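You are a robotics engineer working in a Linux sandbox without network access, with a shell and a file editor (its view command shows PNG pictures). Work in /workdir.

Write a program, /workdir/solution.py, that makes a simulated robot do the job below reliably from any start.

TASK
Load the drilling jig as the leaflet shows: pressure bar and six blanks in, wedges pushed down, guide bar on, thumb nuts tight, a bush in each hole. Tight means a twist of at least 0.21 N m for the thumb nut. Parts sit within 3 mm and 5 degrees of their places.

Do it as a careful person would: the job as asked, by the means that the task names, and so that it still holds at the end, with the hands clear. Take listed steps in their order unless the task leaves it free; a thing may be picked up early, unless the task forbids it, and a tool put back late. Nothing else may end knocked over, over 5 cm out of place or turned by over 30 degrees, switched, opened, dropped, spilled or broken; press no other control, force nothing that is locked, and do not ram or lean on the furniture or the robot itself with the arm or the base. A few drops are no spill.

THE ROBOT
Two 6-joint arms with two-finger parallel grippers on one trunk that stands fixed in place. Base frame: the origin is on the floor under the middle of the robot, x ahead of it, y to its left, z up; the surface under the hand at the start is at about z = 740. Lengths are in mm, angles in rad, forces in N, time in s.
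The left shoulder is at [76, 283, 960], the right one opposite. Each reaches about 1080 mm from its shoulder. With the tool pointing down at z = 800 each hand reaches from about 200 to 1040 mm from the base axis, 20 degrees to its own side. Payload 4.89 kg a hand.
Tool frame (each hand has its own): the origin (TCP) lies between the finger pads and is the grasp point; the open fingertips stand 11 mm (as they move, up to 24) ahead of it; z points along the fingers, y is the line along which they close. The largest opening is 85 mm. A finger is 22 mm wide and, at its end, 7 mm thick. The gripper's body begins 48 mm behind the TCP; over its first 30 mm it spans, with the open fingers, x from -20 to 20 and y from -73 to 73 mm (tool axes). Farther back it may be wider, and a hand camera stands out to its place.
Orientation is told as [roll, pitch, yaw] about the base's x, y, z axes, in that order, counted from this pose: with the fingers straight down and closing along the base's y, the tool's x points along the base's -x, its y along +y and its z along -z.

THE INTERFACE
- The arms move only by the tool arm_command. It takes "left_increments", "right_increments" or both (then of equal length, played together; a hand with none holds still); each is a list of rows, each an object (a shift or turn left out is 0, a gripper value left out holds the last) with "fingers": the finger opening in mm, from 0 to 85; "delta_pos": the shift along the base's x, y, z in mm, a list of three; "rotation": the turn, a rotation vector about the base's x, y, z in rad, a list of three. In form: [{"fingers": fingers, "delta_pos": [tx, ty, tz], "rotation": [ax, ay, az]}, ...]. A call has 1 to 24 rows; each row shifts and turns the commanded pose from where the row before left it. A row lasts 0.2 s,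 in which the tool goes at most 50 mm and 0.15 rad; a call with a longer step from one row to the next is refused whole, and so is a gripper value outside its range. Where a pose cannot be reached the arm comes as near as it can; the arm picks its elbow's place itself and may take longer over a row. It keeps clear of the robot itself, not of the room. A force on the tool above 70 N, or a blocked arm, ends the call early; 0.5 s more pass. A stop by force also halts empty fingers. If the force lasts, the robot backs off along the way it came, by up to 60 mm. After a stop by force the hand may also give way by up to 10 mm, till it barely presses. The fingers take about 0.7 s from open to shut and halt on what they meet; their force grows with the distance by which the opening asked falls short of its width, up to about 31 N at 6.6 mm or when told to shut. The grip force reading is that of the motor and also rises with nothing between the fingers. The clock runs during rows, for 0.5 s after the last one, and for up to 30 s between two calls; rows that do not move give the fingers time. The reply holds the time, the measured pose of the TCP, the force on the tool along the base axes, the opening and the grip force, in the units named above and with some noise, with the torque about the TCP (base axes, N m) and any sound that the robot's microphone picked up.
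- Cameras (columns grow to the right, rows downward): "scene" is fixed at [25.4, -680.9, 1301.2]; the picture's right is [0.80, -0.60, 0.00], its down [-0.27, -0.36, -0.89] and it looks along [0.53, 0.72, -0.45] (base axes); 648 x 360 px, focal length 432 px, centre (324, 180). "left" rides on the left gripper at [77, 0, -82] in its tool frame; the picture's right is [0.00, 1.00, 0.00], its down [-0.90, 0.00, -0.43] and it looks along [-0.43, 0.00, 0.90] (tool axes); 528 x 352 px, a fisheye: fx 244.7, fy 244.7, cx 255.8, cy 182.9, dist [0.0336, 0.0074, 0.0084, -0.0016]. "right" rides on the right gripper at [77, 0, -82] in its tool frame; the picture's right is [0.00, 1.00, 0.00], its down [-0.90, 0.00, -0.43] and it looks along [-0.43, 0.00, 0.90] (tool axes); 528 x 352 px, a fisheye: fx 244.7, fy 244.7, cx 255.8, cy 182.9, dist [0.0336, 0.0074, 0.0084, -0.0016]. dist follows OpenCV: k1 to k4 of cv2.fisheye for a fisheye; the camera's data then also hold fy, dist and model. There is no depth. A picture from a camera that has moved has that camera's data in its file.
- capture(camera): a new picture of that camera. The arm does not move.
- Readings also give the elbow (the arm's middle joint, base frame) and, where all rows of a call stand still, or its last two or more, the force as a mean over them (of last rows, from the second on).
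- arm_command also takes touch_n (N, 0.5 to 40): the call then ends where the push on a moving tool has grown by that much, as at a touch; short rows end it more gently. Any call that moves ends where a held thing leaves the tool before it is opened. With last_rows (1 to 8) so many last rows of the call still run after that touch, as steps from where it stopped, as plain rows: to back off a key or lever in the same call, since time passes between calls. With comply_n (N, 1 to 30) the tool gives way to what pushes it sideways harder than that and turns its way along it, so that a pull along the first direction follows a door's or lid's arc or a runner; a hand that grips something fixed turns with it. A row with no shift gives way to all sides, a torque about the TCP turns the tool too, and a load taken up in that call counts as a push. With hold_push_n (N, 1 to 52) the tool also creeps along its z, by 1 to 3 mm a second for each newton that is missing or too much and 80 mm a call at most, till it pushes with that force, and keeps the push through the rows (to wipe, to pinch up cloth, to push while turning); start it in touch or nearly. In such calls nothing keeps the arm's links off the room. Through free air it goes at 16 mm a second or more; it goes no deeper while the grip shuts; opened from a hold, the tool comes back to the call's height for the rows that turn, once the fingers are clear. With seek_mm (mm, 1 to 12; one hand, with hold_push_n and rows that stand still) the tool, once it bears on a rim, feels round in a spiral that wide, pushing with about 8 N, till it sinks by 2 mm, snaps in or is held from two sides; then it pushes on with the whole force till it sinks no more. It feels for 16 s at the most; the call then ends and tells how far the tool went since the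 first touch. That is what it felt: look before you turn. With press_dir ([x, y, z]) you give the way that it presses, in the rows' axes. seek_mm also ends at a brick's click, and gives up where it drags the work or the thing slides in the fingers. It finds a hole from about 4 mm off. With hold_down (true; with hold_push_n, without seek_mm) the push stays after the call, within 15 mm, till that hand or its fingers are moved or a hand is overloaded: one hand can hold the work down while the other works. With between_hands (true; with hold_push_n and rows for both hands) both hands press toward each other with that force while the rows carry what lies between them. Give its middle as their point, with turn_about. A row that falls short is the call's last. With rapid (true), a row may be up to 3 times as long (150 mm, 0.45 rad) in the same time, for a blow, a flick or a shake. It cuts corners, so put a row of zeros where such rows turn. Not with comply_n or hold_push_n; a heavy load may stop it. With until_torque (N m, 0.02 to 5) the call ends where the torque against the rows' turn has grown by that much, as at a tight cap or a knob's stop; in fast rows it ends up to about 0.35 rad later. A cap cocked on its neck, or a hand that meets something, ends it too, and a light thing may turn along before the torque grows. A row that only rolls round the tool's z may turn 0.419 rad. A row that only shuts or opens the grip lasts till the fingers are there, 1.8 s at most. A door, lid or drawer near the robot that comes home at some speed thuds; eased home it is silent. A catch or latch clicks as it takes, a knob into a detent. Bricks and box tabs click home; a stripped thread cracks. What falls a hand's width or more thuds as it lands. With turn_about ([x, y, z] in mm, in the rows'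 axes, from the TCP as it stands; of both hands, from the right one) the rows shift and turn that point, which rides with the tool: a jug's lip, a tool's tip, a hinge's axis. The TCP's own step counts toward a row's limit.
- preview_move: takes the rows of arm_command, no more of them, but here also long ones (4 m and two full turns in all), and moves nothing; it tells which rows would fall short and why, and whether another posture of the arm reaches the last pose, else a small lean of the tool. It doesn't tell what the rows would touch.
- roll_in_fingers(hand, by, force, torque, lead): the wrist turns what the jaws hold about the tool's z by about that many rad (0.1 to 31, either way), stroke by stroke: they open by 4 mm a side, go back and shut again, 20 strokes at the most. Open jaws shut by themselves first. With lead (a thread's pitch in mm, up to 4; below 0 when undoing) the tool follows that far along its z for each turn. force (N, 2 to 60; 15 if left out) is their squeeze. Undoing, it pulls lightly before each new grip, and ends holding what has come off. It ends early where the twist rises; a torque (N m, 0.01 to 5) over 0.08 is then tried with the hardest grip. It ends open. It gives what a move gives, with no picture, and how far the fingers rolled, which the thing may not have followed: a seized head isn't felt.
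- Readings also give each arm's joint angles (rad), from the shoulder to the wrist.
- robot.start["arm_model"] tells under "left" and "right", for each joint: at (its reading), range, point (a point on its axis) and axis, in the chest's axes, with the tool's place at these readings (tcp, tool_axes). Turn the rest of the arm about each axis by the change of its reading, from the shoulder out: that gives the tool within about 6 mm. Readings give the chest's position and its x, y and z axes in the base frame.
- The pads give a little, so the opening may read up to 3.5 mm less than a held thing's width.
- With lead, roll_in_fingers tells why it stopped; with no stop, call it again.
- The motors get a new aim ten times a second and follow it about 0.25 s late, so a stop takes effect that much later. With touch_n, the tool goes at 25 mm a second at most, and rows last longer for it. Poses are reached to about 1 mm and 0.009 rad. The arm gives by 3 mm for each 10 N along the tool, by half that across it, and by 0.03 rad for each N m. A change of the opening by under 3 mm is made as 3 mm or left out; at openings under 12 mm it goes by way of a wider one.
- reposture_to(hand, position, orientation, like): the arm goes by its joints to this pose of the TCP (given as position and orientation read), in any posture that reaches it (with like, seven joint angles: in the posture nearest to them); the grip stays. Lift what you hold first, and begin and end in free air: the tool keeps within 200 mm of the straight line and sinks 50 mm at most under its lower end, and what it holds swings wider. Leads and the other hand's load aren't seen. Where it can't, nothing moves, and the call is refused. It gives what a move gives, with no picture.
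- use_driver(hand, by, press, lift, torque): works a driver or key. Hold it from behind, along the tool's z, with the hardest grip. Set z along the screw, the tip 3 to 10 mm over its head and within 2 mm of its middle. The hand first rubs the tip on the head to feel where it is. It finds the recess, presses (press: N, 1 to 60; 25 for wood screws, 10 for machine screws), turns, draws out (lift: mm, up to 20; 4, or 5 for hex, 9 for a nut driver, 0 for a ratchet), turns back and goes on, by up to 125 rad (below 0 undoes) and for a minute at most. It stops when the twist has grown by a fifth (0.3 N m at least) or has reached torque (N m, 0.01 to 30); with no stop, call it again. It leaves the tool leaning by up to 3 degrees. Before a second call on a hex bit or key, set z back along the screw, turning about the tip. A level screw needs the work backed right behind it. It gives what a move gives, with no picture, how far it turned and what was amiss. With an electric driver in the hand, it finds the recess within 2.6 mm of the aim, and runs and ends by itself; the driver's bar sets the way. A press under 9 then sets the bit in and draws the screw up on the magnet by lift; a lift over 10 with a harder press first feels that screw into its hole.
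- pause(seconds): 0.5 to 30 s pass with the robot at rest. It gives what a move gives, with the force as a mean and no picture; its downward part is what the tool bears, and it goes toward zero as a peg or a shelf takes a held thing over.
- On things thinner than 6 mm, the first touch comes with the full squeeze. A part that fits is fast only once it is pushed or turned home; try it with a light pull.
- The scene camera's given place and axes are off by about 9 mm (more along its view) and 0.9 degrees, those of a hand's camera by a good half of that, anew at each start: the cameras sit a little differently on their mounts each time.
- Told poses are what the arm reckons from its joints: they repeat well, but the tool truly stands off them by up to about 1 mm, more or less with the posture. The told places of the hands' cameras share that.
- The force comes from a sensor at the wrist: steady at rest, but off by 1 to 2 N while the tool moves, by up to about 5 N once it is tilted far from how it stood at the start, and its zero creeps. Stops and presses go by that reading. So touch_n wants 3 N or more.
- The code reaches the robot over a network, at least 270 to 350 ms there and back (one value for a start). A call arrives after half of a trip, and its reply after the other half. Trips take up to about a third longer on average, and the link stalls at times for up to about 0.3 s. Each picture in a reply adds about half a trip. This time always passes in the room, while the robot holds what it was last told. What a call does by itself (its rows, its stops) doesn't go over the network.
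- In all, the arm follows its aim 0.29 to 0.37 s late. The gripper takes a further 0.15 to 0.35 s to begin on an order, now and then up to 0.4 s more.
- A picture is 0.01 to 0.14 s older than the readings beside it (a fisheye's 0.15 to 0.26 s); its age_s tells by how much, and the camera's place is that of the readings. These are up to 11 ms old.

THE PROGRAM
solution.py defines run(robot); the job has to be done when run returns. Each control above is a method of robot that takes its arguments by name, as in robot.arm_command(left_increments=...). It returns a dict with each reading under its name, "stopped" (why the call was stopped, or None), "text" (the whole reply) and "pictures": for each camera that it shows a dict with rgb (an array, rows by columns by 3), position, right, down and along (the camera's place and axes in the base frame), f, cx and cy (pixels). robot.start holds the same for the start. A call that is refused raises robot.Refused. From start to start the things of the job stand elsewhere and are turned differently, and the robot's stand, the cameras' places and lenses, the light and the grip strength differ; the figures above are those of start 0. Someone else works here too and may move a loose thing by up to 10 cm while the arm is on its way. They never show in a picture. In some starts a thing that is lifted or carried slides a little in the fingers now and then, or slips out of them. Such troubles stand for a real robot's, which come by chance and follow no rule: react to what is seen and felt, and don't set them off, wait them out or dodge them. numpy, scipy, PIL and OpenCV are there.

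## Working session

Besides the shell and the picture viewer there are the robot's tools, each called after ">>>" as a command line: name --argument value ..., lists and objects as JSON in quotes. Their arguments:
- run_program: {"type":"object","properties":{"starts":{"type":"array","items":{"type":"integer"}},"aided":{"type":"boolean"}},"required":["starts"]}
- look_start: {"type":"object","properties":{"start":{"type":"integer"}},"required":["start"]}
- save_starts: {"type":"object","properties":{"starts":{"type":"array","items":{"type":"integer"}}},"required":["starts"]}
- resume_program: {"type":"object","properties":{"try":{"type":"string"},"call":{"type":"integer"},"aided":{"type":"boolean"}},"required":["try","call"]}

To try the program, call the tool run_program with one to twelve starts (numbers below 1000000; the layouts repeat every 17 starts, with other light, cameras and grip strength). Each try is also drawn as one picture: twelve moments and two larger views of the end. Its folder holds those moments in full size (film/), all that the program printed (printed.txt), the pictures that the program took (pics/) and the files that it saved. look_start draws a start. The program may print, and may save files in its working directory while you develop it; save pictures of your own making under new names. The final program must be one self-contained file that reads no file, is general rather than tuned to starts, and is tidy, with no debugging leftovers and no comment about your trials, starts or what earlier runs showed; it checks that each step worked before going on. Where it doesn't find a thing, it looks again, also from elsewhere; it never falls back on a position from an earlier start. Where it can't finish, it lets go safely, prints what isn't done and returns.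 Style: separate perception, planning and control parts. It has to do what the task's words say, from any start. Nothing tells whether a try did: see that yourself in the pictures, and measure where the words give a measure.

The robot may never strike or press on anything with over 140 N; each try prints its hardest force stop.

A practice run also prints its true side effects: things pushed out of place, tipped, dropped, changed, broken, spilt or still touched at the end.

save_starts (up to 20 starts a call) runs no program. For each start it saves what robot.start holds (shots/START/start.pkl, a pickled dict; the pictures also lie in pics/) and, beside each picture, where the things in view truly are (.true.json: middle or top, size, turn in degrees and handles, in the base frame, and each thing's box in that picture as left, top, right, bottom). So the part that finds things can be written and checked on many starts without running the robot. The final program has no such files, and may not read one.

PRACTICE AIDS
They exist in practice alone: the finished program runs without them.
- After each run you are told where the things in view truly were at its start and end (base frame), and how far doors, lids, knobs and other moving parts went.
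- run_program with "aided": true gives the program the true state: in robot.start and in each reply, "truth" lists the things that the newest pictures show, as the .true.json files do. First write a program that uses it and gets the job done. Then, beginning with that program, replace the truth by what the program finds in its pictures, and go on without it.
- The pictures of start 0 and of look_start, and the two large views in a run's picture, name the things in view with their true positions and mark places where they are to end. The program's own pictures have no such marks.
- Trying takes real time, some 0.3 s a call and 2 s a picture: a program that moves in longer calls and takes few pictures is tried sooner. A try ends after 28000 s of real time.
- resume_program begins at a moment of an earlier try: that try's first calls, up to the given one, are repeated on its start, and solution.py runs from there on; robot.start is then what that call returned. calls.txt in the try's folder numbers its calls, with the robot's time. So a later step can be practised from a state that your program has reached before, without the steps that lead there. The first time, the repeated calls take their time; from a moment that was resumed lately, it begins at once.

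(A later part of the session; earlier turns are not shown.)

```bash
cd /workdir; cat src/3_views.py
```

```text
# ======================================================================================
# Perception: pictures, and shapes fitted to their edges
# ======================================================================================

SCATTER = np.vstack([np.zeros(12), np.random.default_rng(0).normal(size=(1500, 12))])


def told_pose(picture):
    axes = np.array([picture["right"], picture["down"], picture["along"]]).T
    return frame(Rotation.from_matrix(axes).as_matrix(), picture["position"])


def sample(image, pixels, interpolation=cv2.INTER_LINEAR):
    pixels = pixels.astype(np.float32)
    return cv2.remap(image, pixels[..., 0], pixels[..., 1], interpolation)


def level_grid(area, pitch, height):
    xs, ys = np.meshgrid(*(np.arange(low, high, pitch) for low, high in area))
    return np.dstack([xs, ys, np.full(xs.shape, height)])


def edge_field(image, floor):
    """Edges as vectors of the doubled angle: about 1 long where the slope is well over `floor`."""
    across, down = (np.atleast_3d(cv2.Scharr(image, cv2.CV_32F, *order)) / 32 for order in ((1, 0), (0, 1)))
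    xx, yy, xy = ((a * b).mean(2) for a, b in ((across, across), (down, down), (across, down)))
    return np.dstack([xx - yy, 2 * xy]) / (xx + yy + floor ** 2)[..., None]


def doubled(normals):
    x, y = normals[..., 0], normals[..., 1]
    return np.stack([x * x - y * y, 2 * x * y], -1)


class Camera:
    """A hand's camera: where it is told to sit on the tool, and how far it truly sits off that."""

    def __init__(self, picture, tool):
        self.mount = inverse(tool) @ told_pose(picture)
        self.error = np.eye(4)
        self.calibrated = False
        self.bench_tint = None


class View:
    """One picture of a hand's fisheye camera."""

    def __init__(self, picture, camera, opening):
        self.camera, self.opening, self.told = camera, opening, told_pose(picture)
        self.tool = self.told @ inverse(camera.mount)
        self.focal = np.array([picture["f"], picture["fy"]])
        self.centre = np.array([picture["cx"], picture["cy"]]) - 0.5
        self.bend = np.r_[1, picture["dist"]][::-1]
        self.rgb = picture["rgb"]
        self.light, self.last_colour = self.image ** 2.2, {}
        self.mask_hand()

    @property
    def pose(self):
        return self.told @ self.camera.error

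    @property
    def image(self):
        return cv2.GaussianBlur(self.rgb.astype(np.float32) / 255, (0, 0), 0.7)

    def pixels(self, points):
        """Where points of the camera's frame show."""
        off_axis = np.hypot(points[..., 0], points[..., 1]) + 1e-9
        angle = np.minimum(np.arctan2(off_axis, points[..., 2]), 1.6)
        reach = angle * np.polyval(self.bend, angle ** 2) / off_axis
        return points[..., :2] * reach[..., None] * self.focal + self.centre

    def project(self, points):
        return self.pixels(carry(inverse(self.pose), points))

    def silhouette(self, shape, pose):
        """The pixels that a shape covers."""
        mask, relative = np.zeros(self.rgb.shape[:2], np.uint8), inverse(self.pose) @ pose
        for low, high, _ in shape.solids:
            points = carry(relative, np.linspace(low, high, 5).reshape(-1, 3))
            cv2.fillConvexPoly(mask, cv2.convexHull(np.rint(self.pixels(points)).astype(np.int32)), 1)
        return mask

    def besides(self, bodies):
        """The pixels that show the room, less these bodies."""
        return np.prod([self.clear] + [1 - self.silhouette(body.shape, body.pose) for body in bodies], 0, np.uint8)

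    def mask_hand(self):
        """Marks the pixels that show the room, not the hand or the lens's rim."""
        hand = self.silhouette(fingers(round(self.opening)), self.tool)
        margin = 5 if self.camera.calibrated else 20
        rows, columns = np.indices(hand.shape)
        clear = ((cv2.distanceTransform(1 - hand, cv2.DIST_L2, 3) > margin)
                 & (np.hypot(columns - self.centre[0], rows - self.centre[1]) < 255))
        self.clear = np.pad(clear[4:-4, 4:-4], 4).astype(np.uint8)

    def shows(self, pixels):
        columns, rows = np.clip(np.rint(pixels), 0, np.array(self.clear.shape[::-1]) - 1).astype(int).T
        return self.clear[rows, columns] > 0

    @cached_property
    def grain(self):
        """The slope that grain and texture give in this picture."""
        slope = np.hypot(*np.gradient(self.image.mean(2)))
        return max(float(np.median(slope[self.clear > 0])), 0.002)

    @cached_property
    def edges(self):
        return edge_field(self.image, 3 * self.grain)

    def tints(self):
        """Redness, blueness and brightness of each pixel, as logarithms over those of the bench."""
        red, green, blue = np.moveaxis(np.log(self.image + 0.03), 2, 0)
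        tints = np.dstack([red - green, blue - green, (red + green + blue) / 3])
        spots = self.project(level_grid(BENCH, 10, TABLE).reshape(-1, 3))
        seen = sample(tints, spots[None, self.shows(spots)])[0]
        if self.camera.bench_tint is None:
            self.camera.bench_tint = np.median(seen[:, :2], axis=0)
        bench = seen[np.argsort(np.linalg.norm(seen[:, :2] - self.camera.bench_tint, axis=1))[:len(seen) // 4 + 1]]
        return (tints - np.r_[self.camera.bench_tint, np.median(bench[:, 2])]).astype(np.float32)

    def coloured(self, colour):
        """How surely each pixel has this colour."""
        if colour not in self.last_colour:
            (low, high), tints = np.array(colour, np.float32).T, self.tints()
            inside = np.minimum(tints - low, high - tints) / np.float32((0.08, 0.08, 0.15))
            self.last_colour = {colour: np.clip(inside.min(2) + 0.5, 0, 1)}
        return self.last_colour[colour]

    def colour_edges(self, colour):
        return edge_field(self.coloured(colour), 0.08)

    def unhidden(self, shape, relative, points, others):
        """Which points of a shape, posed relative to the camera, the picture shows."""
        in_camera = carry(relative, points)
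        seen = self.shows(self.pixels(in_camera))
        for blocker, pose in [(shape, relative)] + [(body.shape, inverse(self.pose) @ body.pose) for body in others]:
            back = inverse(pose)
            seen[seen] = ~blocker.hides(carry(back, in_camera[seen]), back[:3, 3])
        return seen

    def outline(self, shape, relative, others):
        """The edge points of a shape that show, their normals in the picture, and their weights."""
        points, directions, face_a, face_b, smooth = shape.edges
        eye = inverse(relative)[:3, 3]
        front_a, front_b = (face[:, :3] @ eye > face[:, 3] for face in (face_a, face_b))
        chosen = np.flatnonzero(np.where(smooth, front_a ^ front_b, front_a | front_b))
        chosen = chosen[self.unhidden(shape, relative, points[chosen], others)]
        points = points[chosen]
        steps = (self.pixels(carry(relative, points + shape.step * directions[chosen]))
                 - self.pixels(carry(relative, points)))
        return points, unit(steps[:, ::-1] * (-1, 1)), np.minimum(np.linalg.norm(steps, axis=1) / 3, 1)

    def surface(self, shape, relative, others):
        """Some points of a shape's faces that show, more of them where these face the camera."""
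        points, normals = shape.skin
        facing = (unit(inverse(relative)[:3, 3] - points) * normals).sum(1)
        points = points[facing > np.linspace(0.1, 1, 7)[np.arange(len(points)) % 7]]
        points = points[::1 + len(points) // 120]
        return points[self.unhidden(shape, relative, points, others)]

    def nearest_edges(self, pixels, normals, reach):
        """How far along its normal each pixel's nearest clear edge lies, and how clear that is."""
        offsets = np.arange(-reach - 1, reach + 1.01, 0.5)
        along = normals[:, None, ::-1] * (1, -1)
        lines = pixels[:, None] + normals[:, None] * offsets[:, None]
        profiles = sum(sample(self.light, lines + side * along, cv2.INTER_CUBIC) for side in (-1, 0, 1)) / 3
        slopes = np.linalg.norm(profiles[:, 2:] - profiles[:, :-2], axis=2) / np.sqrt(3)
        before, slope, after, offsets = slopes[:, :-2], slopes[:, 1:-1], slopes[:, 2:], offsets[2:-2]
        tone = np.maximum(profiles[:, 2:-2].mean(2), 0.02) ** 0.55
        clarity = np.minimum(slope / (2.2 * tone * 8 * self.grain), 1)
        merit = (slope >= before) * (slope > after) * (clarity > 0.2) * clarity
        best = np.arange(len(pixels)), (merit * np.exp(-(offsets / reach) ** 2)).argmax(1)
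        fraction = (before - after)[best] / np.minimum((before - 2 * slope + after)[best], -1e-9)
        return offsets[best[1]] + 0.25 * np.clip(fraction, -1, 1), merit[best]


class EdgeFit:
    """Fits a thing to the edges of some views.

    `relative(values, view)` gives its pose in the view's camera; `doubt` tells how far from zero
    each of the values may be expected to lie; `others` are the bodies that may hide it.
    """

    def __init__(self, kind, views, relative, doubt, others=()):
        self.kind, self.shape, self.views, self.relative, self.others = kind, kind.shape, views, relative, others
        self.doubt = np.array(doubt, float)
        self.steps = np.diag(self.doubt)[self.doubt > 0]
        self.state = np.zeros(len(self.steps))

    @property
    def values(self):
        return self.state @ self.steps

    def _outlines(self):
        for view in self.views:
            points, normals, weights = view.outline(self.shape, self.relative(self.values, view), self.others)
            if len(points) > 3:
                yield view, points, normals, weights

    def _motion(self, view, points):
        """Where the points show, and how that changes with the state."""
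        places = [view.pixels(carry(self.relative(self.values + 1e-3 * step, view), points))
                  for step in [0, *self.steps]]
        return places[0], (np.stack(places[1:], -1) - places[0][..., None]) * 1e3

    def _colour_shares(self, tries):
        """How much of the surface has the thing's colour, for each of these changes of the state."""
        shares = [np.zeros((len(tries), 1))]
        for view in self.views:
            points = view.surface(self.shape, self.relative(self.values, view), self.others)
            if len(points):
                pixels, motion = self._motion(view, points)
                shares.append(sample(view.coloured(self.kind.colour), pixels + np.moveaxis(motion @ tries.T, -1, 0)))
        return np.hstack(shares).mean(1)

    def search(self, spread=1.0):
        """Goes to the state, of many scattered about, that agrees best with edges and colour."""
        tries = SCATTER[:, :len(self.state)] * spread
        score, total = np.zeros(len(tries)), 1e-9
        for view, points, normals, weights in self._outlines():
            few = slice(None, None, 1 + len(points) // 150)
            pixels, motion = self._motion(view, points[few])
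            blur = np.clip(0.12 * spread * np.linalg.norm(motion, axis=(1, 2)).mean(), 0.5, 4)
            field = sample(cv2.GaussianBlur(view.edges, (0, 0), blur), pixels + np.moveaxis(motion @ tries.T, -1, 0))
            score += (field * doubled(normals[few])).sum(2) @ weights[few] * few.step
            total += weights.sum()
        score /= total
        if self.kind.plain:
            score += 0.6 * self._colour_shares(tries)
        self.state += tries[np.argmax(score - 0.004 * ((self.state + tries) ** 2).sum(1))]
        return self

    def refine(self, reaches=(3, 2, 1.5)):
        """Draws the outline onto the nearest edges, looking less far each time."""
        for reach in reaches:
            rows = []
            for view, points, normals, weights in self._outlines():
                pixels, motion = self._motion(view, points)
                offsets, clarity = view.nearest_edges(pixels, normals, reach)
                rows.append(((motion * normals[..., None]).sum(1), offsets, weights * clarity))
            if not rows:
                break
            slopes, offsets, weights = (np.concatenate(column) for column in zip(*rows))
            change = np.zeros(len(self.state))
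            for _ in range(4):
                weighted = slopes.T * weights / (1 + ((offsets - slopes @ change) / (0.25 * reach)) ** 2)
                change = np.linalg.solve(weighted @ slopes + np.eye(len(change)), weighted @ offsets - self.state)
            self.state += change
        return self

    def support(self):
        """How well the views bear out the fit, from 0 to 1."""
        agreement, total = 0.0, 2.0
        for view, points, normals, weights in self._outlines():
            pixels = view.pixels(carry(self.relative(self.values, view), points))
            fields = [view.edges, view.colour_edges(self.kind.colour)] if self.kind.plain else [view.edges]
            along = [(sample(field, pixels[None])[0] * doubled(normals)).sum(1) for field in fields]
            agreement += np.max(along, axis=0) @ weights
            total += weights.sum()
        share = self._colour_shares(np.zeros((1, len(self.state))))[0] if self.kind.plain else 1
        return float(agreement / total * min(0.3 + 1.4 * share, 1))
```

```bash
cd /workdir; cat src/4_finding.py
```

```text
# ======================================================================================
# Perception: finding the things
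# ======================================================================================

# The support from which a fit counts, from which it leaves no doubt, and that of a big thing in plain view.
SEEN, SURE, PLAIN = 0.25, 0.4, 0.65
STRAY = 0.55


def chart(views, area, pitch, height, colour, known):
    """The views, less the known bodies, laid on a level plane. What lies in it stays sharp."""
    grid = level_grid(area, pitch, height)
    layers, weights = np.zeros(grid.shape, np.float32), np.full(grid.shape[:2], 0.02, np.float32)
    for view in views:
        pixels, sight = view.project(grid), view.pose[:3, 3] - grid
        steepness = np.maximum(unit(sight)[..., 2], 0).astype(np.float32)
        weight = sample(view.besides(known), pixels, cv2.INTER_NEAREST) * steepness ** 4
        edges = edge_field(sample(view.image, pixels), 3 * view.grain)
        layers += np.dstack([edges, sample(view.coloured(colour), pixels)]) * weight[..., None]
        weights += weight
    return cv2.GaussianBlur(layers / weights[..., None], (0, 0), 0.7)


def stencil(shape, pose, pitch):
    """What a chart holds round a shape that lies at its middle."""
    half, fine = int(shape.radius / pitch) + 6, 4
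    canvas = np.zeros(((2 * half + 1) * fine,) * 2, np.float32)
    for low, high, style in shape.pieces:
        corners = (carry(pose, np.vstack([low, high]))[:, :2] / pitch + half + 0.5) * fine - 0.5
        if style != "hole" or abs(pose[2, 2]) > 0.9:
            cv2.fillConvexPoly(canvas, cv2.convexHull(np.rint(corners).astype(np.int32)), float(style != "hole"))
    inside = cv2.resize(canvas, None, fx=1 / fine, fy=1 / fine, interpolation=cv2.INTER_AREA)
    edges = edge_field(inside, 0.3)
    around = cv2.dilate(inside, np.ones((9, 9))) - cv2.dilate(inside, np.ones((3, 3)))
    return np.dstack([edges / np.linalg.norm(edges, axis=2).sum(), inside / inside.sum() - around / around.sum()]) / 2


def candidates(kind, rest, views, area, count, known):
    """The poses on the bench, within a half turn from this rest, in which the views look most like the kind."""
    sought = replace(kind, shape=kind.marks or kind.shape)
    corners = carry(sought.resting(rest), sought.shape.corners)
    reach = np.linalg.norm(corners[:, :2], axis=1).max()
    pitch, period = np.clip(reach / 40, 2, 4), kind.period if abs(rest[2, 2]) > 0.9 else np.pi
    layers = chart(views, area, pitch, corners[:, 2].max() - kind.sink, kind.colour, known)
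    best, best_yaw = np.full(layers.shape[:2], -1.0), np.zeros(layers.shape[:2])
    for yaw in np.arange(0, period + 1e-9, min(2.5 * pitch / reach, 0.4)):
        pattern = stencil(sought.shape, sought.resting(rest, yaw=yaw), pitch)
        padded = cv2.copyMakeBorder(layers, *[len(pattern) // 2] * 4, cv2.BORDER_CONSTANT)
        likeness = cv2.matchTemplate(padded, pattern, cv2.TM_CCORR)
        best_yaw[likeness > best] = yaw
        best = np.maximum(best, likeness)
    found = []
    for _ in range(count):
        _, score, _, (column, row) = cv2.minMaxLoc(best)
        x, y = area[0][0] + column * pitch, area[1][0] + row * pitch
        found.append(Body(kind, sought.resting(rest, x, y, best_yaw[row, column]), score))
        covered = (column, row) + 1.6 * (carry(found[-1].pose, sought.shape.corners)[:, :2] - (x, y)) / pitch
        cv2.fillConvexPoly(best, cv2.convexHull(np.rint(covered).astype(np.int32)), -1)
    return found


def find_fixture(kind, views, doubt, count=1, others=()):
    """The jig, the leaflet, the rack or the board, whichever way round it stands."""
    found = []
    for body in candidates(kind, UPRIGHT, views, BENCH, count, others):
        for start in (body, body.reversed()):
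            fitted = fit_body(start, views, doubt, others)
            found.append(Body(kind, fitted.pose, (body.score + 2 * fitted.score) / 3))
    return max(found, key=lambda body: body.score)


def fit_body(body, views, doubt, others=(), axes=np.eye(3)):
    """Fits a body that stands in the room. `doubt` is for its shifts along and turns about `axes`."""
    about = frame(axes, body.middle)
    fit = EdgeFit(body.kind, views, lambda values, view: inverse(view.pose) @ nudge(body.pose, values, about),
                  doubt, others).search().search(0.3).refine()
    return Body(body.kind, nudge(body.pose, fit.values, about), fit.support())


def calibrate(camera, far, close, jig):
    """Corrects a camera's place on its hand by its views of the jig; gives the jig as it sees it."""
    start = shift(z=TABLE - jig.pose[2, 3]) @ jig.pose

    def relative(values, view):
        return inverse(view.told @ twisted(values[6:])) @ start @ twisted(values[:6])

    fit = EdgeFit(JIG, far, relative, (8, 8, 0.3, 0.001, 0.001, 0.03, 5, 5, 8, 0.008, 0.008, 0.008))
    fit.search().search(0.4).refine((5, 3))
    fit.views = close
    fit.search(0.7).search(0.3).refine((6, 5, 4, 3))
    camera.error, camera.calibrated = twisted(fit.values[6:]), True
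    fit.views = far + close
    for view in fit.views:
        view.mask_hand()
    fit.refine((3, 2, 2, 1.5))
    camera.error = twisted(fit.values[6:])
    return Body(JIG, start @ twisted(fit.values[:6]), fit.support())


def fit_held(kind, held, view, others):
    """Fits a part between the pads, which let it slide and swing. Small changes are taken for noise."""
    pads = shift(z=fingertip(view.opening) - 8)

    def relative(values, view):
        return inverse(view.pose) @ view.tool @ nudge(held, values, pads)

    near = EdgeFit(kind, [view], relative, (0.25 + 2 * abs(view.tool[2, 0]), 0.25, 2, 0.004, 0.015, 0.004), others)
    wide = EdgeFit(kind, [view], relative, (3, 0.25, 4, 0.004, 0.06, 0.004), others)
    near.search(1.5).search(0.4).refine()
    wide.search(1.3).search(0.3).search(0.1).refine()
    fit = wide if wide.support() > 1.25 * near.support() + 0.08 else near
    clear = np.abs(fit.values) > (1, np.inf, 2.8, np.inf, 0.035, np.inf)
    return nudge(held, fit.values * clear, pads), fit.support()


def flat_doubt(kind, pose, shift_doubt):
    """The doubt of a thing on a level surface: it may be shifted, and turned if that shows."""
    shows_turn = kind.period > 0 or abs(pose[2, 2]) < 0.9
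    return shift_doubt, shift_doubt, 0, 0, 0, shows_turn * min(shift_doubt / kind.shape.radius, 0.25)


def overlaps(body, others):
    """Whether the middle of the body lies in one of the others, or the middle of one in it."""
    return any(min(other.distance(body.middle[None])[0], body.distance(other.middle[None])[0]) < 1 for other in others)


def patch_shares(bodies, views, others):
    """How well each body and the patches of its colour that it touches cover each other."""
    shares, weights = np.zeros(len(bodies)), np.ones(len(bodies))
    for view in views:
        shown = view.besides(others)
        for index, body in enumerate(bodies):
            own = (view.silhouette(body.shape, body.pose) & shown) > 0
            if own.any():
                _, labels = cv2.connectedComponents((view.coloured(body.kind.colour) > 0.5) & shown)
                patch = np.isin(labels, labels[own]) & (labels > 0)
                shares[index] += own.sum() * (own & patch).sum() / (own | patch).sum()
                weights[index] += own.sum()
    return shares / weights


def find_lying(kind, views, area, count, others):
    """About `count` things on the bench that look like the kind in any of its ways to lie, the surest first."""
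    seen = []
    for rest in [*kind.rests, *(turn(z=np.pi) @ rest for rest in kind.rests if abs(rest[2, 2]) < 0.9)]:
        for body in candidates(kind, rest, views, area, count + 2, others):
            if body.score > 0.2 and not overlaps(body, others):
                fitted = fit_body(body, views, flat_doubt(kind, body.pose, 2.5), others)
                seen.append(Body(kind, fitted.pose, (body.score + 2 * fitted.score) / 3))
    if kind is BUSH:  # the ends of wooden slats have much its colour and width
        for body, share in zip(seen, patch_shares(seen, views, others)):
            body.score *= min(share / 0.7, 1)
    found = []
    for body in sorted(seen, key=lambda body: -body.score):
        if body.score > 0.3 and not overlaps(body, found):
            found.append(body)
    return found


def colour_volume(kind, views, area, pitch, others):
    """For each cell of the space over an area, the share of the kind's colour in the views that show the cell."""
    masks = [view.besides([body for body in others if body.kind.colour == kind.colour]) for view in views]
    layers = []
    for height in np.arange(TABLE, TABLE + 230, pitch):
        grid = level_grid(area, pitch, height)
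        pixels = [view.project(grid) for view in views]
        tones = np.array([sample(view.coloured(kind.colour), spots) for view, spots in zip(views, pixels)])
        shown = np.array([sample(mask, spots, cv2.INTER_NEAREST) > 0 for mask, spots in zip(masks, pixels)])
        shown &= (tones * shown).sum(0) > 1
        for view, seen in zip(views, shown):
            for body in others:
                seen[seen] = ~body.hides(grid[seen], view.pose[:3, 3])
        layers.append((tones * shown).sum(0) / np.maximum(shown.sum(0), 2))
    return np.array(layers, np.float32).T


def lay_into(volume, origin, pitch, shape):
    """Poses in which a shape covers much of what a volume holds, the best first. Each is a climb from a random one."""
    random, cells = np.random.default_rng(0), np.argwhere(volume > 0.7)
    if not len(cells):
        return []
    points = random.uniform(-0.5, 0.5, (400, 3)) * shape.size
    points = points[shape.distance(points + shape.middle) < 0][:120]
    middles = origin + pitch * random.choice(cells, 200)
    axes = Rotation.random(len(middles), random_state=0).as_matrix()
    for _ in range(25):
        steps = random.normal(size=(len(middles), 12, 6)) * np.r_[0, np.geomspace(0.02, 0.8, 11)][:, None]
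        middles = middles[:, None] + steps[..., :3] * shape.size / 3 @ axes.mT
        axes = axes[:, None] @ Rotation.from_rotvec(steps[..., 3:].reshape(-1, 3)).as_matrix().reshape(-1, 12, 3, 3)
        places = (points @ axes.mT + middles[:, :, None] - origin) / pitch
        covered = map_coordinates(volume, np.moveaxis(places, -1, 0), order=1).mean(2)
        best = np.arange(len(middles)), covered.argmax(1)
        middles, axes, covered = middles[best], axes[best], covered[best]
    return [frame(axes[i], middles[i]) @ shift(*-shape.middle) for i in np.argsort(-covered) if covered[i] > 0.4]


def lie_alike(a, b):
    corners = a.shape.corners
    return any(np.abs(carry(a.pose @ turned, corners) - carry(b.pose, corners)).max() < 8
               for turned in likenesses(a.kind))


def fit_freely(body, views, others):
    """Fits a part that may lie at any angle. It is taken to lie level if that looks about as likely."""
    arms = np.hypot(np.roll(body.shape.size, 1), np.roll(body.shape.size, 2)) / 2
    for doubt in (3, 1.5):
        body = fit_body(body, views, (doubt, doubt, doubt, *doubt / arms), others, body.pose[:3, :3])
    ups = [body.pose[:3, :3] @ (rest @ turned)[2, :3] for rest in body.kind.rests for turned in likenesses(body.kind)]
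    up = max(ups, key=lambda up: up[2])
    level = body.turned(unit(np.cross(up, Z)) * angle_between(up, Z))
    level = fit_body(level, views, np.add(flat_doubt(body.kind, level.pose, 1.5), (0, 0, 1.5, 0, 0, 0)), others)
    return level if level.score > body.score - 0.04 else body


def find_strays(kind, views, area, others):
    """Parts that lie on something or lean against it, the surest first."""
    pitch = np.clip(kind.shape.radius / 20, 2.5, 4)
    area = [(low - kind.shape.radius / 2, high + kind.shape.radius / 2) for low, high in area]
    volume = colour_volume(kind, views, area, pitch, others)
    starts = []
    for pose in lay_into(volume, np.array([area[0][0], area[1][0], TABLE]), pitch, kind.shape):
        body = Body(kind, pose)
        alongside = [other for other in starts if overlaps(body, [other])]
        if len(starts) < 24 and len(alongside) < 8 and not any(lie_alike(body, other) for other in alongside):
            starts.append(body)
    found = sorted((fit_freely(body, views, others) for body in starts), key=lambda body: -body.score)
    if found and kind in (BAR, GUIDE):  # its colour tells little of how a bar is rolled
        found += [fit_freely(found[0].turned(found[0].pose[:3, 0] * roll), views, others)
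                  for roll in np.arange(1, 6) * np.pi / 6]
    return sorted(found, key=lambda body: -body.score)


def has_slid(body, views, others):
    """Whether the views bear a bar out better somewhere else along its own length."""
    def support(offset):
        pose = body.pose @ shift(x=offset)
        return EdgeFit(body.kind, views, lambda _, view: inverse(view.pose) @ pose, (1,), others).support()

    return max(support(side * offset) for offset in range(10, 111, 2) for side in (1, -1)) > support(0) + 0.02


def find_racked(rack, views, others):
    """The blanks and wedges that stand in the rack's slots."""
    def standing(kind, x, y, neighbours):
        body = Body(kind, rack.pose @ shift(x, y, SLOT_FLOOR))
        return fit_body(body, views, (0.7, 0.7, 0, 0, 0, 0.01), [rack, *neighbours, *others])

    found = []
    for _ in range(2):
        found = [max((standing(kind, *slot, found[:i] + found[i + 1:]) for kind in (BLANK, WEDGE)),
                     key=lambda body: body.score) for i, slot in enumerate(SLOTS)]
    return [body for body in found if body.score > 0.25]


class World:
    """What is known to stand on the bench, and how views change that."""

    def __init__(self):
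        self.jig = self.leaflet = self.rack = self.board = None
        self.loose, self.seated = [], {}
        self.first_views, self.first_parts = [], []

    def bodies(self, *without):
        known = [self.jig, self.leaflet, self.rack, self.board, *self.loose, *self.seated.values()]
        return [body for body in known if body and body not in without]

    def lying(self, kind):
        return [part for part in self.loose if part.kind is kind]

    def stands_in(self, part, seat):
        return np.hypot(*carry(inverse(seat.pose(self.jig)), part.middle)[:2]) < 6

    def parts_for(self, seat):
        """The loose parts that may go into a seat: all of its kind, unless one stands in it already."""
        return [part for part in self.lying(seat.kind) if self.stands_in(part, seat)] or self.lying(seat.kind)

    def missing(self, kind):
        """How many parts of a kind are neither in the jig nor known to lie somewhere."""
        return sum(seat.kind is kind for seat in SEATS) - sum(body.kind is kind for body in self.bodies())

    def racked(self, part):
        return part.upright and self.rack.distance(carry(part.pose, [(0, 0, 5)]))[0] < 0

    def find_parts(self, views):
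        """Finds the parts as they are laid out, and keeps these views."""
        for kind in (BAR, GUIDE, NUT, BUSH):
            self.loose += find_lying(kind, views, BENCH, self.missing(kind), self.bodies())[:self.missing(kind)]
        self.first_views, self.first_parts = views, [replace(part) for part in self.loose]

    def is_foreign(self, body):
        """Whether this is something that lay here all along while all parts of its kind lay well away."""
        own = [part for part in self.first_parts if part.kind is body.kind and part.score > SURE]
        points = carry(body.pose, body.shape.cloud)
        if (len(own) < sum(seat.kind is body.kind for seat in SEATS)
                or any(part.distance(points).min() < 30 for part in own)):
            return False
        earlier = fit_body(body, self.first_views, flat_doubt(body.kind, body.pose, 1.5), [self.jig, self.leaflet])
        return earlier.score > 0.55 * body.score

    def find_again(self, kind, views, area, checked=False):
        """Forgets where the parts of a kind lay in an area, and finds them; in close views also off the bench."""
        (x0, x1), (y0, y1) = area
        for part in self.lying(kind):
            if x0 < part.middle[0] < x1 and y0 < part.middle[1] < y1 and not self.racked(part):
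                self.loose.remove(part)
        light = self.lying(NUT) + self.lying(BUSH) if kind in (BAR, GUIDE) else []  # a bar may have struck these aside
        others = self.bodies(*light)
        found = find_lying(kind, views, area, self.missing(kind) + 2, others)
        if checked and kind.plain:
            found += [replace(body, score=0.85 * body.score) for body in find_strays(kind, views, area, others)
                      if body.score > STRAY]
        found.sort(key=lambda body: -body.score)
        for body in self.find_in_seat(kind, views) + self.find_in_rack(kind, views) + found:
            taken = overlaps(body, [part for part in self.loose if part not in light])
            if self.missing(kind) and not taken and not self.is_foreign(body):
                self.loose.append(replace(body, checked=checked))
        for struck in [part for part in light if overlaps(part, self.lying(kind))]:
            if struck in self.loose:
                self.loose.remove(struck)
                self.find_again(struck.kind, views, area, checked)

    def find_in_rack(self, kind, views):
        found = find_racked(self.rack, views, [self.jig]) if kind in (BLANK, WEDGE) else []
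        return [body for body in found if body.kind is kind and body.score > SURE]

    def fit_in_seat(self, seat, pose, views):
        """Fits a part that stands in a seat at about this pose. Round a hole or stud, its height shows well."""
        spin = 0.25 if seat.kind is NUT else 0.005
        doubt = (0.3, 0.3, 3, 0.004, 0.004, spin) if seat.kind in (NUT, BUSH) else (0.7, 1.5, 0.7, 0.015, 0.01, spin)
        return fit_body(Body(seat.kind, pose), views, doubt, self.bodies(self.seated.get(seat)), self.jig.pose[:3, :3])

    def find_in_seat(self, kind, views):
        """The part, if any, that stands at some height in the next free seat of its kind."""
        for seat in SEATS:
            if seat.kind is kind and seat not in self.seated and self.missing(kind):
                best = max((self.fit_in_seat(seat, shift(z=height) @ seat.pose(self.jig), views)
                            for height in np.arange(0, seat.mouth, 4)), key=lambda body: body.score)
                return [best] if best.score > (SURE if kind in (NUT, BUSH) else PLAIN) else []
        return []

    def refit_jig(self, view, *in_hand):
        """Finds the jig, or the guide bar on it, as this camera sees it from here; the rest goes along."""
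        mark = self.seated.get(GUIDE_SEAT, self.jig)
        seen = fit_body(mark, [view], (1, 1, 0.5, 0, 0, 0.003), self.bodies(mark) + list(in_hand))
        if seen.score > SEEN:
            change = seen.pose @ np.linalg.inv(mark.pose)
            for body in (self.jig, *self.seated.values()):
                body.pose = change @ body.pose

    def refit_part(self, part, views):
        """Finds a loose part anew, near where it was. Tells whether it is there."""
        doubt = (1.5, 1.5, 0.5, 0.006, 0.006, 0.02) if self.racked(part) else flat_doubt(part.kind, part.pose, 2)
        seen = fit_body(part, views, doubt, self.bodies(part))
        if seen.score < SEEN or (part.kind in (BAR, GUIDE) and has_slid(seen, views, self.bodies(part))):
            return False
        part.pose, part.score = seen.pose, seen.score
        return True

    def shows_seated(self, seat, views):
        """Whether the views show a part at its seat."""
        part = self.seated[seat]
        seen = self.fit_in_seat(seat, part.pose, views)
        x, y, z = seen.middle - part.middle
        bare = seat is GUIDE_SEAT and NUT_SEATS[0] not in self.seated
        return seen.score > (PLAIN if bare else SEEN) and np.hypot(x, y) < 4 and abs(z) < 2.8
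```

```bash
cd /workdir; cat src/5_planning.py src/6_control.py
```

```text
# ======================================================================================
# Planning
# ======================================================================================

DOWN = np.diag([-1.0, 1.0, -1.0, 1.0])  # the tool, pointing down and closing along the base's y
AMPLE = 25.0                            # room beyond this is not measured
STEP, SWING = 40.0, 0.14                # the longest shift and turn of a row
CROSSING = TABLE + STUD_TOP + 38        # a load at this height passes over everything


def pointing(position, yaw=0.0, lean=(0.0, 0.0)):
    """A pose of the tool: pointing down, yawed, and then leant about the base's x and y."""
    return shift(*position) @ turn(*lean) @ turn(z=yaw) @ DOWN


def slant(tool):
    return angle_between(tool[:3, 2], (0, 0, -1))


class Reach:
    """What one arm can reach, and where its wrist then lies."""

    def __init__(self, base):
        self.base, self.side = base, np.sign(base[1])

    def wrist(self, tool):
        """The wrist's frame: x along its link toward the elbow, y square to the arm's plane."""
        centre = carry(tool, (0, 0, -242))
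        x, y = (centre - self.base)[:2]
        bearing = np.arctan2(y, x) + self.side * np.arcsin(min(134 / np.hypot(x, y), 1))
        across = np.array([-np.sin(bearing), np.cos(bearing), 0])
        link = unit(np.cross(across, tool[:3, 2]))
        return frame(np.c_[link, across, np.cross(link, across)], centre)

    def roll(self, tool):
        """The angle of the last joint."""
        x, y, _ = self.wrist(tool)[:3, 0] @ tool[:3, :3]
        return np.arctan2(y, x)

    def can(self, tool, slack=0.0):
        """Whether the arm reaches a pose with something to spare; `slack` gives some of that up."""
        stretch = np.linalg.norm(carry(self.wrist(tool), (100, 134 * self.side, 0)) - self.base)
        return 185 - 2 * slack < stretch < 805 + slack and abs(self.roll(tool)) < 2.7 + slack / 30

    def coordinates(self, tool):
        """Place, yaw and lean of a pose, with the yaw counted the way that the wrist turns."""
        lean = unit(np.cross((0, 0, -1), tool[:3, 2])) * slant(tool)
        level, across = turn(*-lean) @ tool @ DOWN, self.wrist(tool)[:3, 1]
        bearing = np.arctan2(-across[0], across[1])
        return np.r_[tool[:3, 3], bearing + wrap(np.arctan2(level[1, 0], level[0, 0]) - bearing), lean[:2]]

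    def raised(self, tool, height):
        """The pose higher up, with the hand leant back toward the shoulder as far as it must be to stay in reach."""
        lifted, place = shift(z=height) @ tool, shift(*tool[:3, 3] + height * Z)
        axis = unit(np.cross(tool[:3, 3] - self.base, Z))
        poses = (nudge(lifted, (0, 0, 0, *axis * angle), place) for angle in np.linspace(0, 0.24, 17))
        return next(filter(self.can, poses), lifted)

    def between(self, start, end, step=STEP):
        """Poses, a row apart, from after `start` up to `end`."""
        a, b = self.coordinates(start), self.coordinates(end)
        rows = max(np.linalg.norm(b[:3] - a[:3]) / step, (abs(b[3] - a[3]) + np.linalg.norm(b[4:] - a[4:])) / SWING)
        return [pointing(c[:3], c[3], c[4:]) for c in np.linspace(a, b, int(rows) + 2)[1:]]


def room(points, bodies):
    """How much room some points have to the bodies."""
    least, low, high = AMPLE, points.min(0), points.max(0)
    for body in bodies:
        if np.linalg.norm(body.middle - np.clip(body.middle, low, high)) > body.shape.radius + least:
            continue
        local = carry(inverse(body.pose), points)
        local = local[(np.abs(local - body.shape.middle) < body.shape.size / 2 + least).all(1)]
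        if len(local):
            least = min(least, body.shape.distance(local).min())
    return least


def hand_room(reach, tool, opening, bodies, every=1):
    """The room of the hand (or of every so many of its points); less where its shape is known less well."""
    tips = carry(tool, fingers(round(opening)).cloud[::every])
    rest = np.vstack([carry(tool, PALM.cloud[::every]), carry(reach.wrist(tool), WRIST.cloud[::every])])
    return min(room(tips, bodies), room(rest, bodies) - 5, rest[:, 2].min() - TABLE - 10)


def lowest(tool, opening):
    return carry(tool, fingers(round(opening)).corners)[:, 2].min()


def is_free(reach, tool, opening, bodies, load=None):
    """Whether the hand, and the points of a load in the tool's frame, are well clear of everything."""
    if lowest(tool, opening) < TABLE + 45 or hand_room(reach, tool, opening, bodies) < 12:
        return False
    points = None if load is None else carry(tool, load)
    return points is None or (points[:, 2].min() > TABLE + 40 and room(points, bodies) > 15)


def route(reach, start, goal, opening, bodies, load=None):
    """The corners of a way that goes straight up, across as low as is clear, and straight down."""
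    for height in np.arange(min(start[2, 3], goal[2, 3]), TABLE + 550, 12):
        up, over = (reach.raised(pose, height - pose[2, 3]) if height > pose[2, 3] else pose for pose in (start, goal))
        way = [up, over, *reach.between(up, over, 25)]
        if all(reach.can(pose, slack=8) and is_free(reach, pose, opening, bodies, load) for pose in way):
            return [up, over, goal]
    raise Trouble("there is no clear way")


def looks_at(reach, mount, target, distance, attitudes, bodies):
    """Free poses, one for each yaw and lean that allows it, whose camera has the target in sight."""
    poses = []
    for yaw, *lean in attitudes:
        tool = pointing((0, 0, 0), yaw, lean)
        tool[:3, 3] = target - carry(tool, mount[:3, 3] + distance * np.array([-0.26, 0, 0.966]))
        if reach.can(tool) and is_free(reach, tool, 85, bodies):
            poses.append(tool)
    return poses


def in_sight(tool, opening, camera, bodies):
    """Whether a camera at that pose sees the place that lies between the fingertips at this pose of the tool."""
    return not any(body.hides(carry(tool, [(0, 0, fingertip(opening) - 4)]), camera[:3, 3])[0] for body in bodies)


# A hold closes along `axis` of the part on a width; the fingertips pass the `anchor` by one of the
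# `depths`; the tool comes from the part's `side` and is leant round the axis by one of the `leans` (degrees).
Hold = namedtuple("Hold", "axis width anchor depths leans cost side", defaults=[Z])
# A grip has the tool at a pose in the part's frame, leaning by some angle from the part's own axis.
Grip = namedtuple("Grip", "tool width lean cost")


def askew_holds(shape):
    """Holds on a round part that lies on its side, for where the hand has no room to stand square to it.

    Each either holds the part or turns it square to the fingers.
    """
    for angle in np.arange(16) * np.pi / 8:
        across, _, axis = turn(y=angle)[:3, :3].T
        extent = shape.corners @ axis
        ends = np.array([shape.corners[np.abs(extent - end) < 0.3].mean(0) for end in (extent.min(), extent.max())])
        for anchor in (ends.mean(0) + offset * across for offset in (0, 6, -6)):
            off_middle = np.abs((ends - anchor) @ across).max()
            if off_middle < 9.5:
                yield Hold(axis, np.ptp(extent), anchor, (2, 0), (0, 20, -20), 2 + off_middle / 6, Y)


SLANTS = (0, *(side * lean for lean in (8, 15, 21, 26, 31, 38, 45, 52) for side in (1, -1)))
SIDEWAYS, ROUND = (90, -90, 77, -77), (135, -135, 180, 128, -128, 142, -142)
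HOLDS = {
    BAR: [Hold(Y, 18, (x, 0, 40), (6, 2, -3), (0,), abs(x + 12) / 40) for x in (-12, 0, 40, -40, 70, -70)]
         + [Hold(Z, 50, (x, 0, 25), (6, 0, -4), (0,), 2 + abs(x) / 40, Y) for x in (0, 20, -20, 40, -40)]
         + [Hold(Y, 18, (0, 0, 33), (2,), SLANTS[1:], 2), Hold(Z, 50, (0, 0, 25), (-1,), SLANTS[1:], 2, Y)],
    BLANK: [Hold(Y, 23, (x, 0, 108), (6, 1, -2), SLANTS, abs(x) / 4) for x in (0, 3, -3)]
           + [Hold(X, 15, (0, y, 108), (5, 1), SLANTS, 0.8 + abs(y) / 4) for y in (0, 3, -3)]
           + [Hold(axis, width, (0, 0, z), (5,), (90, -90), 1) for axis, width in ((X, 15), (Y, 23)) for z in (60, 95)],
    WEDGE: [Hold(X, 25, (0, y, 69), (5, 1, -2), SLANTS, abs(y) / 4) for y in (0, 3, -3)]
           + [Hold(Y, 14.8, (0, 0, 69), (5, 1), SLANTS, 1.5), Hold(X, 25, (0, 0, 55), (4,), (87, -87), 1),
              Hold(Y, 13.5, (0, 0, 55), (5,), (90, -90), 1.5)],
    GUIDE: [Hold(Y, 30, (x, 0, 8), (5.5, 2), (0,), abs(x) / 25) for x in (0, 17, -17, 34, -34, 55, -55)],
    NUT: [Hold(Y, 29.7, (0, 0, 10), (5, 1, -2), SLANTS + SIDEWAYS + ROUND, 0)]
         + [Hold(carry(turn(z=yaw), Y), 31.5, (0, 0, 10), (1, -2), SLANTS, 2) for yaw in (0.26, -0.26)],
    BUSH: [Hold(X, 18, (0, 0, 20.5), (3.4, 1.5), SLANTS + SIDEWAYS + ROUND, 0),
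           Hold(X, 18, (0, 0, 17), (0, -1.5), SLANTS[1:], 0.1),
           Hold(X, 12, (0, 0, 8), (1,), (135, -135, 142, -142), 2), *askew_holds(BUSH.shape)],
}


@lru_cache(maxsize=None)
def grips(kind):
    """All the ways to grip a kind, the better ones first."""
    found = []
    for hold in HOLDS[kind]:
        for depth, lean in itertools.product(hold.depths, np.radians(hold.leans)):
            along = carry(turn(*hold.axis * lean), -hold.side)
            axes = np.c_[np.cross(hold.axis, along), hold.axis, along]
            tool = frame(axes, hold.anchor + along * (depth - fingertip(hold.width)))
            cost = hold.cost + 0.15 * (hold.depths[0] - depth) + 0.5 * (lean != 0) + 0.3 * min(abs(lean), 1)
            found.append(Grip(tool, hold.width, slant(tool), cost))
    return sorted(found, key=lambda grip: grip.cost)


# A stance is a pose of the part (one of its likenesses) for the grip, and an opening that has room there.
Stance = namedtuple("Stance", "pose opening cost")
Move = namedtuple("Move", "grip pick place")


def best_stance(reach, mount, kind, pose, grip, bodies, gaps, least_room, yaw=None):
    """The best way to have the hand, opened by one of the gaps, round a part at this pose."""
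    best, lift = Stance(None, None, np.inf), CROSSING - carry(pose, kind.shape.corners)[:, 2].min()
    for likeness in likenesses(kind):
        tool = pose @ likeness @ grip.tool
        if (tool[2, 2] > -0.6 or (kind in (NUT, BUSH) and abs(tool[2, 1]) > 0.24)
                or lowest(tool, grip.width) < TABLE + 1
                or not reach.can(tool)
                or hand_room(reach, tool, grip.width + gaps[-1], bodies, every=17) < least_room):
            continue
        cost = 0.5 * slant(tool) ** 2 + 0.05 * abs(reach.roll(tool))
        if not reach.can(shift(z=lift) @ tool):
            cost += 2.0
            way_up = (reach.raised(tool, height) for height in np.linspace(lift, 0, 10, endpoint=False))
            if cost > best.cost or not all(reach.can(step) and hand_room(reach, step, grip.width, bodies, 3) > -1
                                           for step in way_up):
                continue
        if yaw is not None:
            cost += 0.05 * abs(reach.coordinates(tool)[3] - yaw)
        if not in_sight(tool, grip.width, shift(z=50) @ tool @ mount, bodies):
            cost += 1.0
        for gap in gaps:
            if cost + 0.1 * (gaps[0] - gap) < best.cost:
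                beside = hand_room(reach, shift(z=4) @ tool, grip.width + gap, bodies)
                total = cost + 0.1 * (gaps[0] - gap) + 3 / (1 + max(beside - least_room, 0)) ** 1.2
                if total < best.cost and hand_room(reach, tool, grip.width + gap, bodies) >= least_room:
                    best = Stance(pose @ likeness, grip.width + gap, total)
    return best


def plan_move(reach, mount, part, bodies, goals, most_lean=np.pi):
    """The best move of a part to one of the goals, or None."""
    best, least = None, np.inf
    for grip in grips(part.kind):
        if grip.cost >= least or not goals:
            break
        if grip.lean > most_lean:
            continue
        pick = best_stance(reach, mount, part.kind, part.pose, grip, bodies, (14, 10, 7), 1.5)
        if grip.cost + pick.cost < least:
            yaw = reach.coordinates(pick.pose @ grip.tool)[3]
            for goal in goals:
                place = best_stance(reach, mount, part.kind, goal, grip, bodies, (10, 7, 4.5), 0.2, yaw)
                if grip.cost + pick.cost + place.cost < least:
                    best, least = Move(grip, pick, place), grip.cost + pick.cost + place.cost
    return best


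def hemmed_in(reaches, mount, part, world):
    """Whether no hand will get at a part from above, once the parts that come before it are in the jig."""
    before = list(itertools.takewhile(lambda seat: seat.kind is not part.kind, SEATS))
    bodies = [body for body in world.bodies(part) if all(seat.kind is not body.kind for seat in before)]
    bodies += [Body(seat.kind, seat.pose(world.jig)) for seat in before]
    return all(best_stance(reach, mount, part.kind, part.pose, grip, bodies, (10,), 3).pose is None
               for grip in grips(part.kind) if grip.lean < 0.1 for reach in reaches)


def free_spots(reach, part, bodies, count=1):
    """Open places for a part on this arm's side, the best first; farther out if the hand will have to lean there."""
    area = (420, 650) if part.upright else (530, 680), (-480, 0) if reach.side < 0 else (-100, 320)
    spots = level_grid(area, 20, TABLE + 5).reshape(-1, 3)
    space = np.minimum(np.min([body.distance(spots) for body in bodies], axis=0), part.shape.radius + 130)
    merit = space - 0.05 * np.linalg.norm(spots - part.middle, axis=1)
    for _ in range(count):
        best = spots[np.argmax(merit)]
        merit[np.linalg.norm(spots - best, axis=1) < 90] = -np.inf
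        yield tuple(best[:2])


def plan_setting_down(reach, mount, part, bodies):
    """A move to an open place, which stands the part up as far as one move can; or None."""
    kind = part.kind
    rests = sorted({BAR: (ON_X_FACE,), BUSH: (ON_Y_FACE,)}.get(kind, ()) + kind.rests, key=lambda rest: -rest[2, 2])
    spots = list(free_spots(reach, part, bodies, 4))

    @lru_cache(maxsize=None)
    def goals(rank, spot):
        """The poses in one of the rests; short of upright, only those from which a further move gains."""
        rest = rests[rank]
        drop = 0 if part.upright or rest is UPRIGHT else 3
        yaws = np.arange(1 if kind.period == 0 and rest is UPRIGHT else 8) * np.pi / 4
        poses = [kind.resting(rest, *spot, yaw, TABLE + drop) for yaw in yaws]
        poses = [pose for pose in poses if room(carry(pose, kind.shape.cloud), bodies) > 8]
        if rank == 0 or kind is WEDGE:
            return poses
        further = [pose for better in range(rank) for pose in goals(better, spot)]
        return [pose for pose in poses if plan_move(reach, mount, Body(kind, pose), bodies, further)]

    if all(best_stance(reach, mount, kind, part.pose, grip, bodies, (7,), 1.5).pose is None for grip in grips(kind)):
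        return None
    moves = (plan_move(reach, mount, part, bodies, goals(rank, spot)) for rank in range(len(rests)) for spot in spots)
    return next(filter(None, moves), None)


def plan_drag(reach, mount, part, bodies):
    """A move that slides a bar by one of its ends to where it can be gripped near its middle; or None."""
    usual = [grip for grip in grips(part.kind) if slant(part.pose @ grip.tool) < 0.1][:8]
    if part.kind not in (BAR, GUIDE) or not usual:
        return None
    ends = [usual[0]._replace(tool=shift(x=side * offset) @ usual[0].tool)
            for offset in np.arange(60, part.shape.size[0] / 2, 15) for side in (1, -1)]
    picks = [(best_stance(reach, mount, part.kind, part.pose, grip, bodies, (14, 10, 7), 1.5), grip) for grip in ends]
    pick, end = min(picks, key=lambda pair: pair[0].cost)
    if pick.pose is None:
        return None
    tool, points = pick.pose @ end.tool, carry(part.pose, part.shape.cloud)
    least = min(room(points, bodies), 5) - 1
    for length, angle in itertools.product((30, 50, 70, 100, 130), np.arange(24) * np.pi / 12):
        way = [shift(step * np.cos(angle), step * np.sin(angle)) for step in np.arange(length, 0, -10)]
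        goal = way[0] @ pick.pose
        if (all(reach.can(step @ tool) and room(carry(step, points), bodies) > least
                and hand_room(reach, step @ tool, pick.opening, bodies) > 1 for step in way)
                and any(best_stance(reach, mount, part.kind, goal, grip, bodies, (14,), 5).pose is not None
                        for grip in usual)):
            return Move(end, pick, pick._replace(pose=goal))
    return None


def hover_over(reach, tool, opening, bodies):
    """The lowest pose over a grip at which the hand may arrive without feeling its way."""
    for height in range(45, 250, 10):
        if hand_room(reach, reach.raised(tool, height), opening, bodies) >= 8:
            break
    return reach.raised(tool, height)


def plan_poke(reach, jig, point, quarters, bodies):
    """The roomiest pose, square to the jig, that has the shut fingertips at a point."""
    def merit(tool):
        return 100 * reach.can(tool) + hand_room(reach, tool, 0, bodies) - abs(reach.roll(tool))

    return max((frame((jig.pose @ turn(z=quarter * np.pi / 2) @ DOWN)[:3, :3], point + (0, 0, fingertip(0)))
                for quarter in quarters), key=merit)


# ======================================================================================
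# Control
# ======================================================================================

GIVE = 0.33  # how far the arm gives for each newton along the tool


class Arm:
    """One arm with its hand and camera. `aim` is the pose that it was last told to take."""

    def __init__(self, robot, name):
        self.robot, self.name = robot, name
        self.read(robot.start)
        self.aim, self.checks = self.pose, np.ones(6)
        self.reach = Reach(np.add(robot.start["arm_model"][name]["point"][0], robot.start["chest position"]))
        self.camera = Camera(robot.start["pictures"][name], self.pose)
        self.home = pointing((480, 400 * self.reach.side, TABLE + 340))
        self.part = self.gripped = self.held = self.width = None

    def read(self, reply):
        axes = Rotation.from_euler("xyz", reply[f"{self.name}_orientation"]).as_matrix()
        self.pose = frame(axes, reply[f"{self.name}_position"]) @ DOWN
        self.force, self.opening = np.array(reply[f"{self.name}_ft_force"]), reply[f"{self.name}_grip_width"]
        return reply

    def call(self, control, **arguments):
        try:
            return getattr(self.robot, control)(**arguments)
        except self.robot.Refused as refusal:
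            raise Trouble(f"{control} was refused: {refusal}") from refusal

    def forget_aim(self, axes=slice(None)):
        """After a stop or a move of the robot's own making, the aim is about where the tool is."""
        self.checks[axes] = 0
        self.aim = nudge(self.aim, self._lag() * (self.checks == 0), shift(*self.aim[:3, 3]))

    def _lag(self):
        return np.r_[self.pose[:3, 3] - self.aim[:3, 3], rotation_vector(self.pose[:3, :3] @ self.aim[:3, :3].T)]

    def _check_aim(self):
        """At rest in free air the tool stands at its aim but for a small error, which is averaged out."""
        self.checks = np.minimum(self.checks + 1, 5)
        self.aim = nudge(self.aim, self._lag() / self.checks, shift(*self.aim[:3, 3]))

    def play(self, poses, opening=None, **options):
        """Takes the aim through the poses, a row for each. Tells why it stopped, if it did."""
        for first in range(0, len(poses), 24):
            rows, aim = [], self.aim
            for pose in poses[first:first + 24]:
                rows.append({"delta_pos": (pose[:3, 3] - aim[:3, 3]).tolist(),
                             "rotation": rotation_vector(pose[:3, :3] @ aim[:3, :3].T).tolist()})
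                aim = pose
            if opening is not None:
                rows[0]["fingers"] = float(opening)
            stopped = self.read(self.call("arm_command", **{f"{self.name}_increments": rows}, **options))["stopped"]
            self.aim = aim
            if stopped:
                return stopped
        return None

    def go(self, *corners, opening=None, step=STEP):
        """Moves through free air and comes to rest."""
        poses = []
        for start, end in zip((self.aim, *corners), corners):
            if not np.allclose(start, end, atol=1e-4):
                poses += self.reach.between(start, end, step) + [end]
        stopped = self.play(poses + [corners[-1]] * 2, opening)
        if stopped or np.linalg.norm(self._lag()[:3]) > 12:
            self.forget_aim()
            raise Trouble(f"the {self.name} arm did not arrive: {stopped}")
        self._check_aim()
        self.check_hold()

    def rise(self, height, step=STEP):
        self.go(self.reach.raised(self.aim, height), step=step)

    def feel(self, goal, touch=5, step=5):
        """Goes straight to the goal, or till it touches. Tells whether it touched."""
        way = np.abs(unit(goal[:3, 3] - self.aim[:3, 3]))
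        stopped = self.play(self.reach.between(self.aim, goal, step), touch_n=touch)
        if stopped:
            self.forget_aim(np.flatnonzero(way > 0.2))
        self.check_hold()
        return bool(stopped)

    def lift(self, height):
        """Lifts what the hand holds. Tells whether that came free."""
        if self.feel(self.reach.raised(self.aim, height), touch=20):
            return False
        self.go(self.aim)
        return True

    def press(self, force):
        """Presses down on what the tool touches. Tells whether that came to bear the force."""
        for _ in range(6):
            goal = shift(z=-GIVE * (force + 1 - self.force[2])) @ self.aim
            self.play(self.reach.between(self.aim, goal, 2) + [goal] * 3)
            if self.force[2] > force - 2:
                return True
        return False

    def seek(self, width):
        """Feels round on a rim for its hole. Tells whether what the hand holds is then caught in that."""
        stopped = self.play([self.aim] * 3, hold_push_n=8, seek_mm=width)
        self.forget_aim()
        self.check_hold()
        return "sank" in (stopped or "") or self.is_caught()

    def is_caught(self):
        """Takes the load off the tool, and feels whether it is held from two sides."""
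        place = self.pose
        self.aim = shift(*-GIVE * self.force * (0.5, 0.5, 1)) @ place
        self.play([place] * 3)
        return all(self.feel(shift(y=side) @ place, step=1) for side in (4.5, -4.5))

    def rub(self, poses):
        """Goes through the poses at whatever height makes it push down lightly."""
        self.play([self.aim] * 2 + poses + [poses[-1]] * 3, hold_push_n=4)
        self.forget_aim([2])
        self.check_hold()

    def set_fingers(self, opening):
        self.play([self.aim], opening)

    def take(self, part, held, width):
        """Shuts the fingers on a part that lies at `held` in the tool's frame."""
        self.set_fingers(0)
        self.part, self.gripped, self.held, self.width = part, held, held, width
        self.check_hold()

    def holds(self):
        return -4 < self.opening - self.width < 3

    def check_hold(self):
        if self.part and not self.holds():
            raise Trouble(f"the {self.name} hand does not hold the {self.part.kind.name} as it should")

    def let_go(self, opening):
        part, self.part = self.part, None
        part.pose = self.pose @ self.held
        self.set_fingers(opening)
        return part

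    def screw(self, torque, lead):
        """Turns on what lies between the fingers. Tells whether the twist rose to the torque."""
        reply = self.read(self.call("roll_in_fingers", hand=self.name, by=31, force=15, lead=lead, torque=torque))
        self.forget_aim()
        if self.opening < self.width - 4:
            raise Trouble(f"the {self.name} hand has nothing to turn")
        return "twist" in (reply["stopped"] or "")

    def look(self):
        return View(self.call("capture", camera=self.name)["pictures"][self.name], self.camera, self.opening)
```

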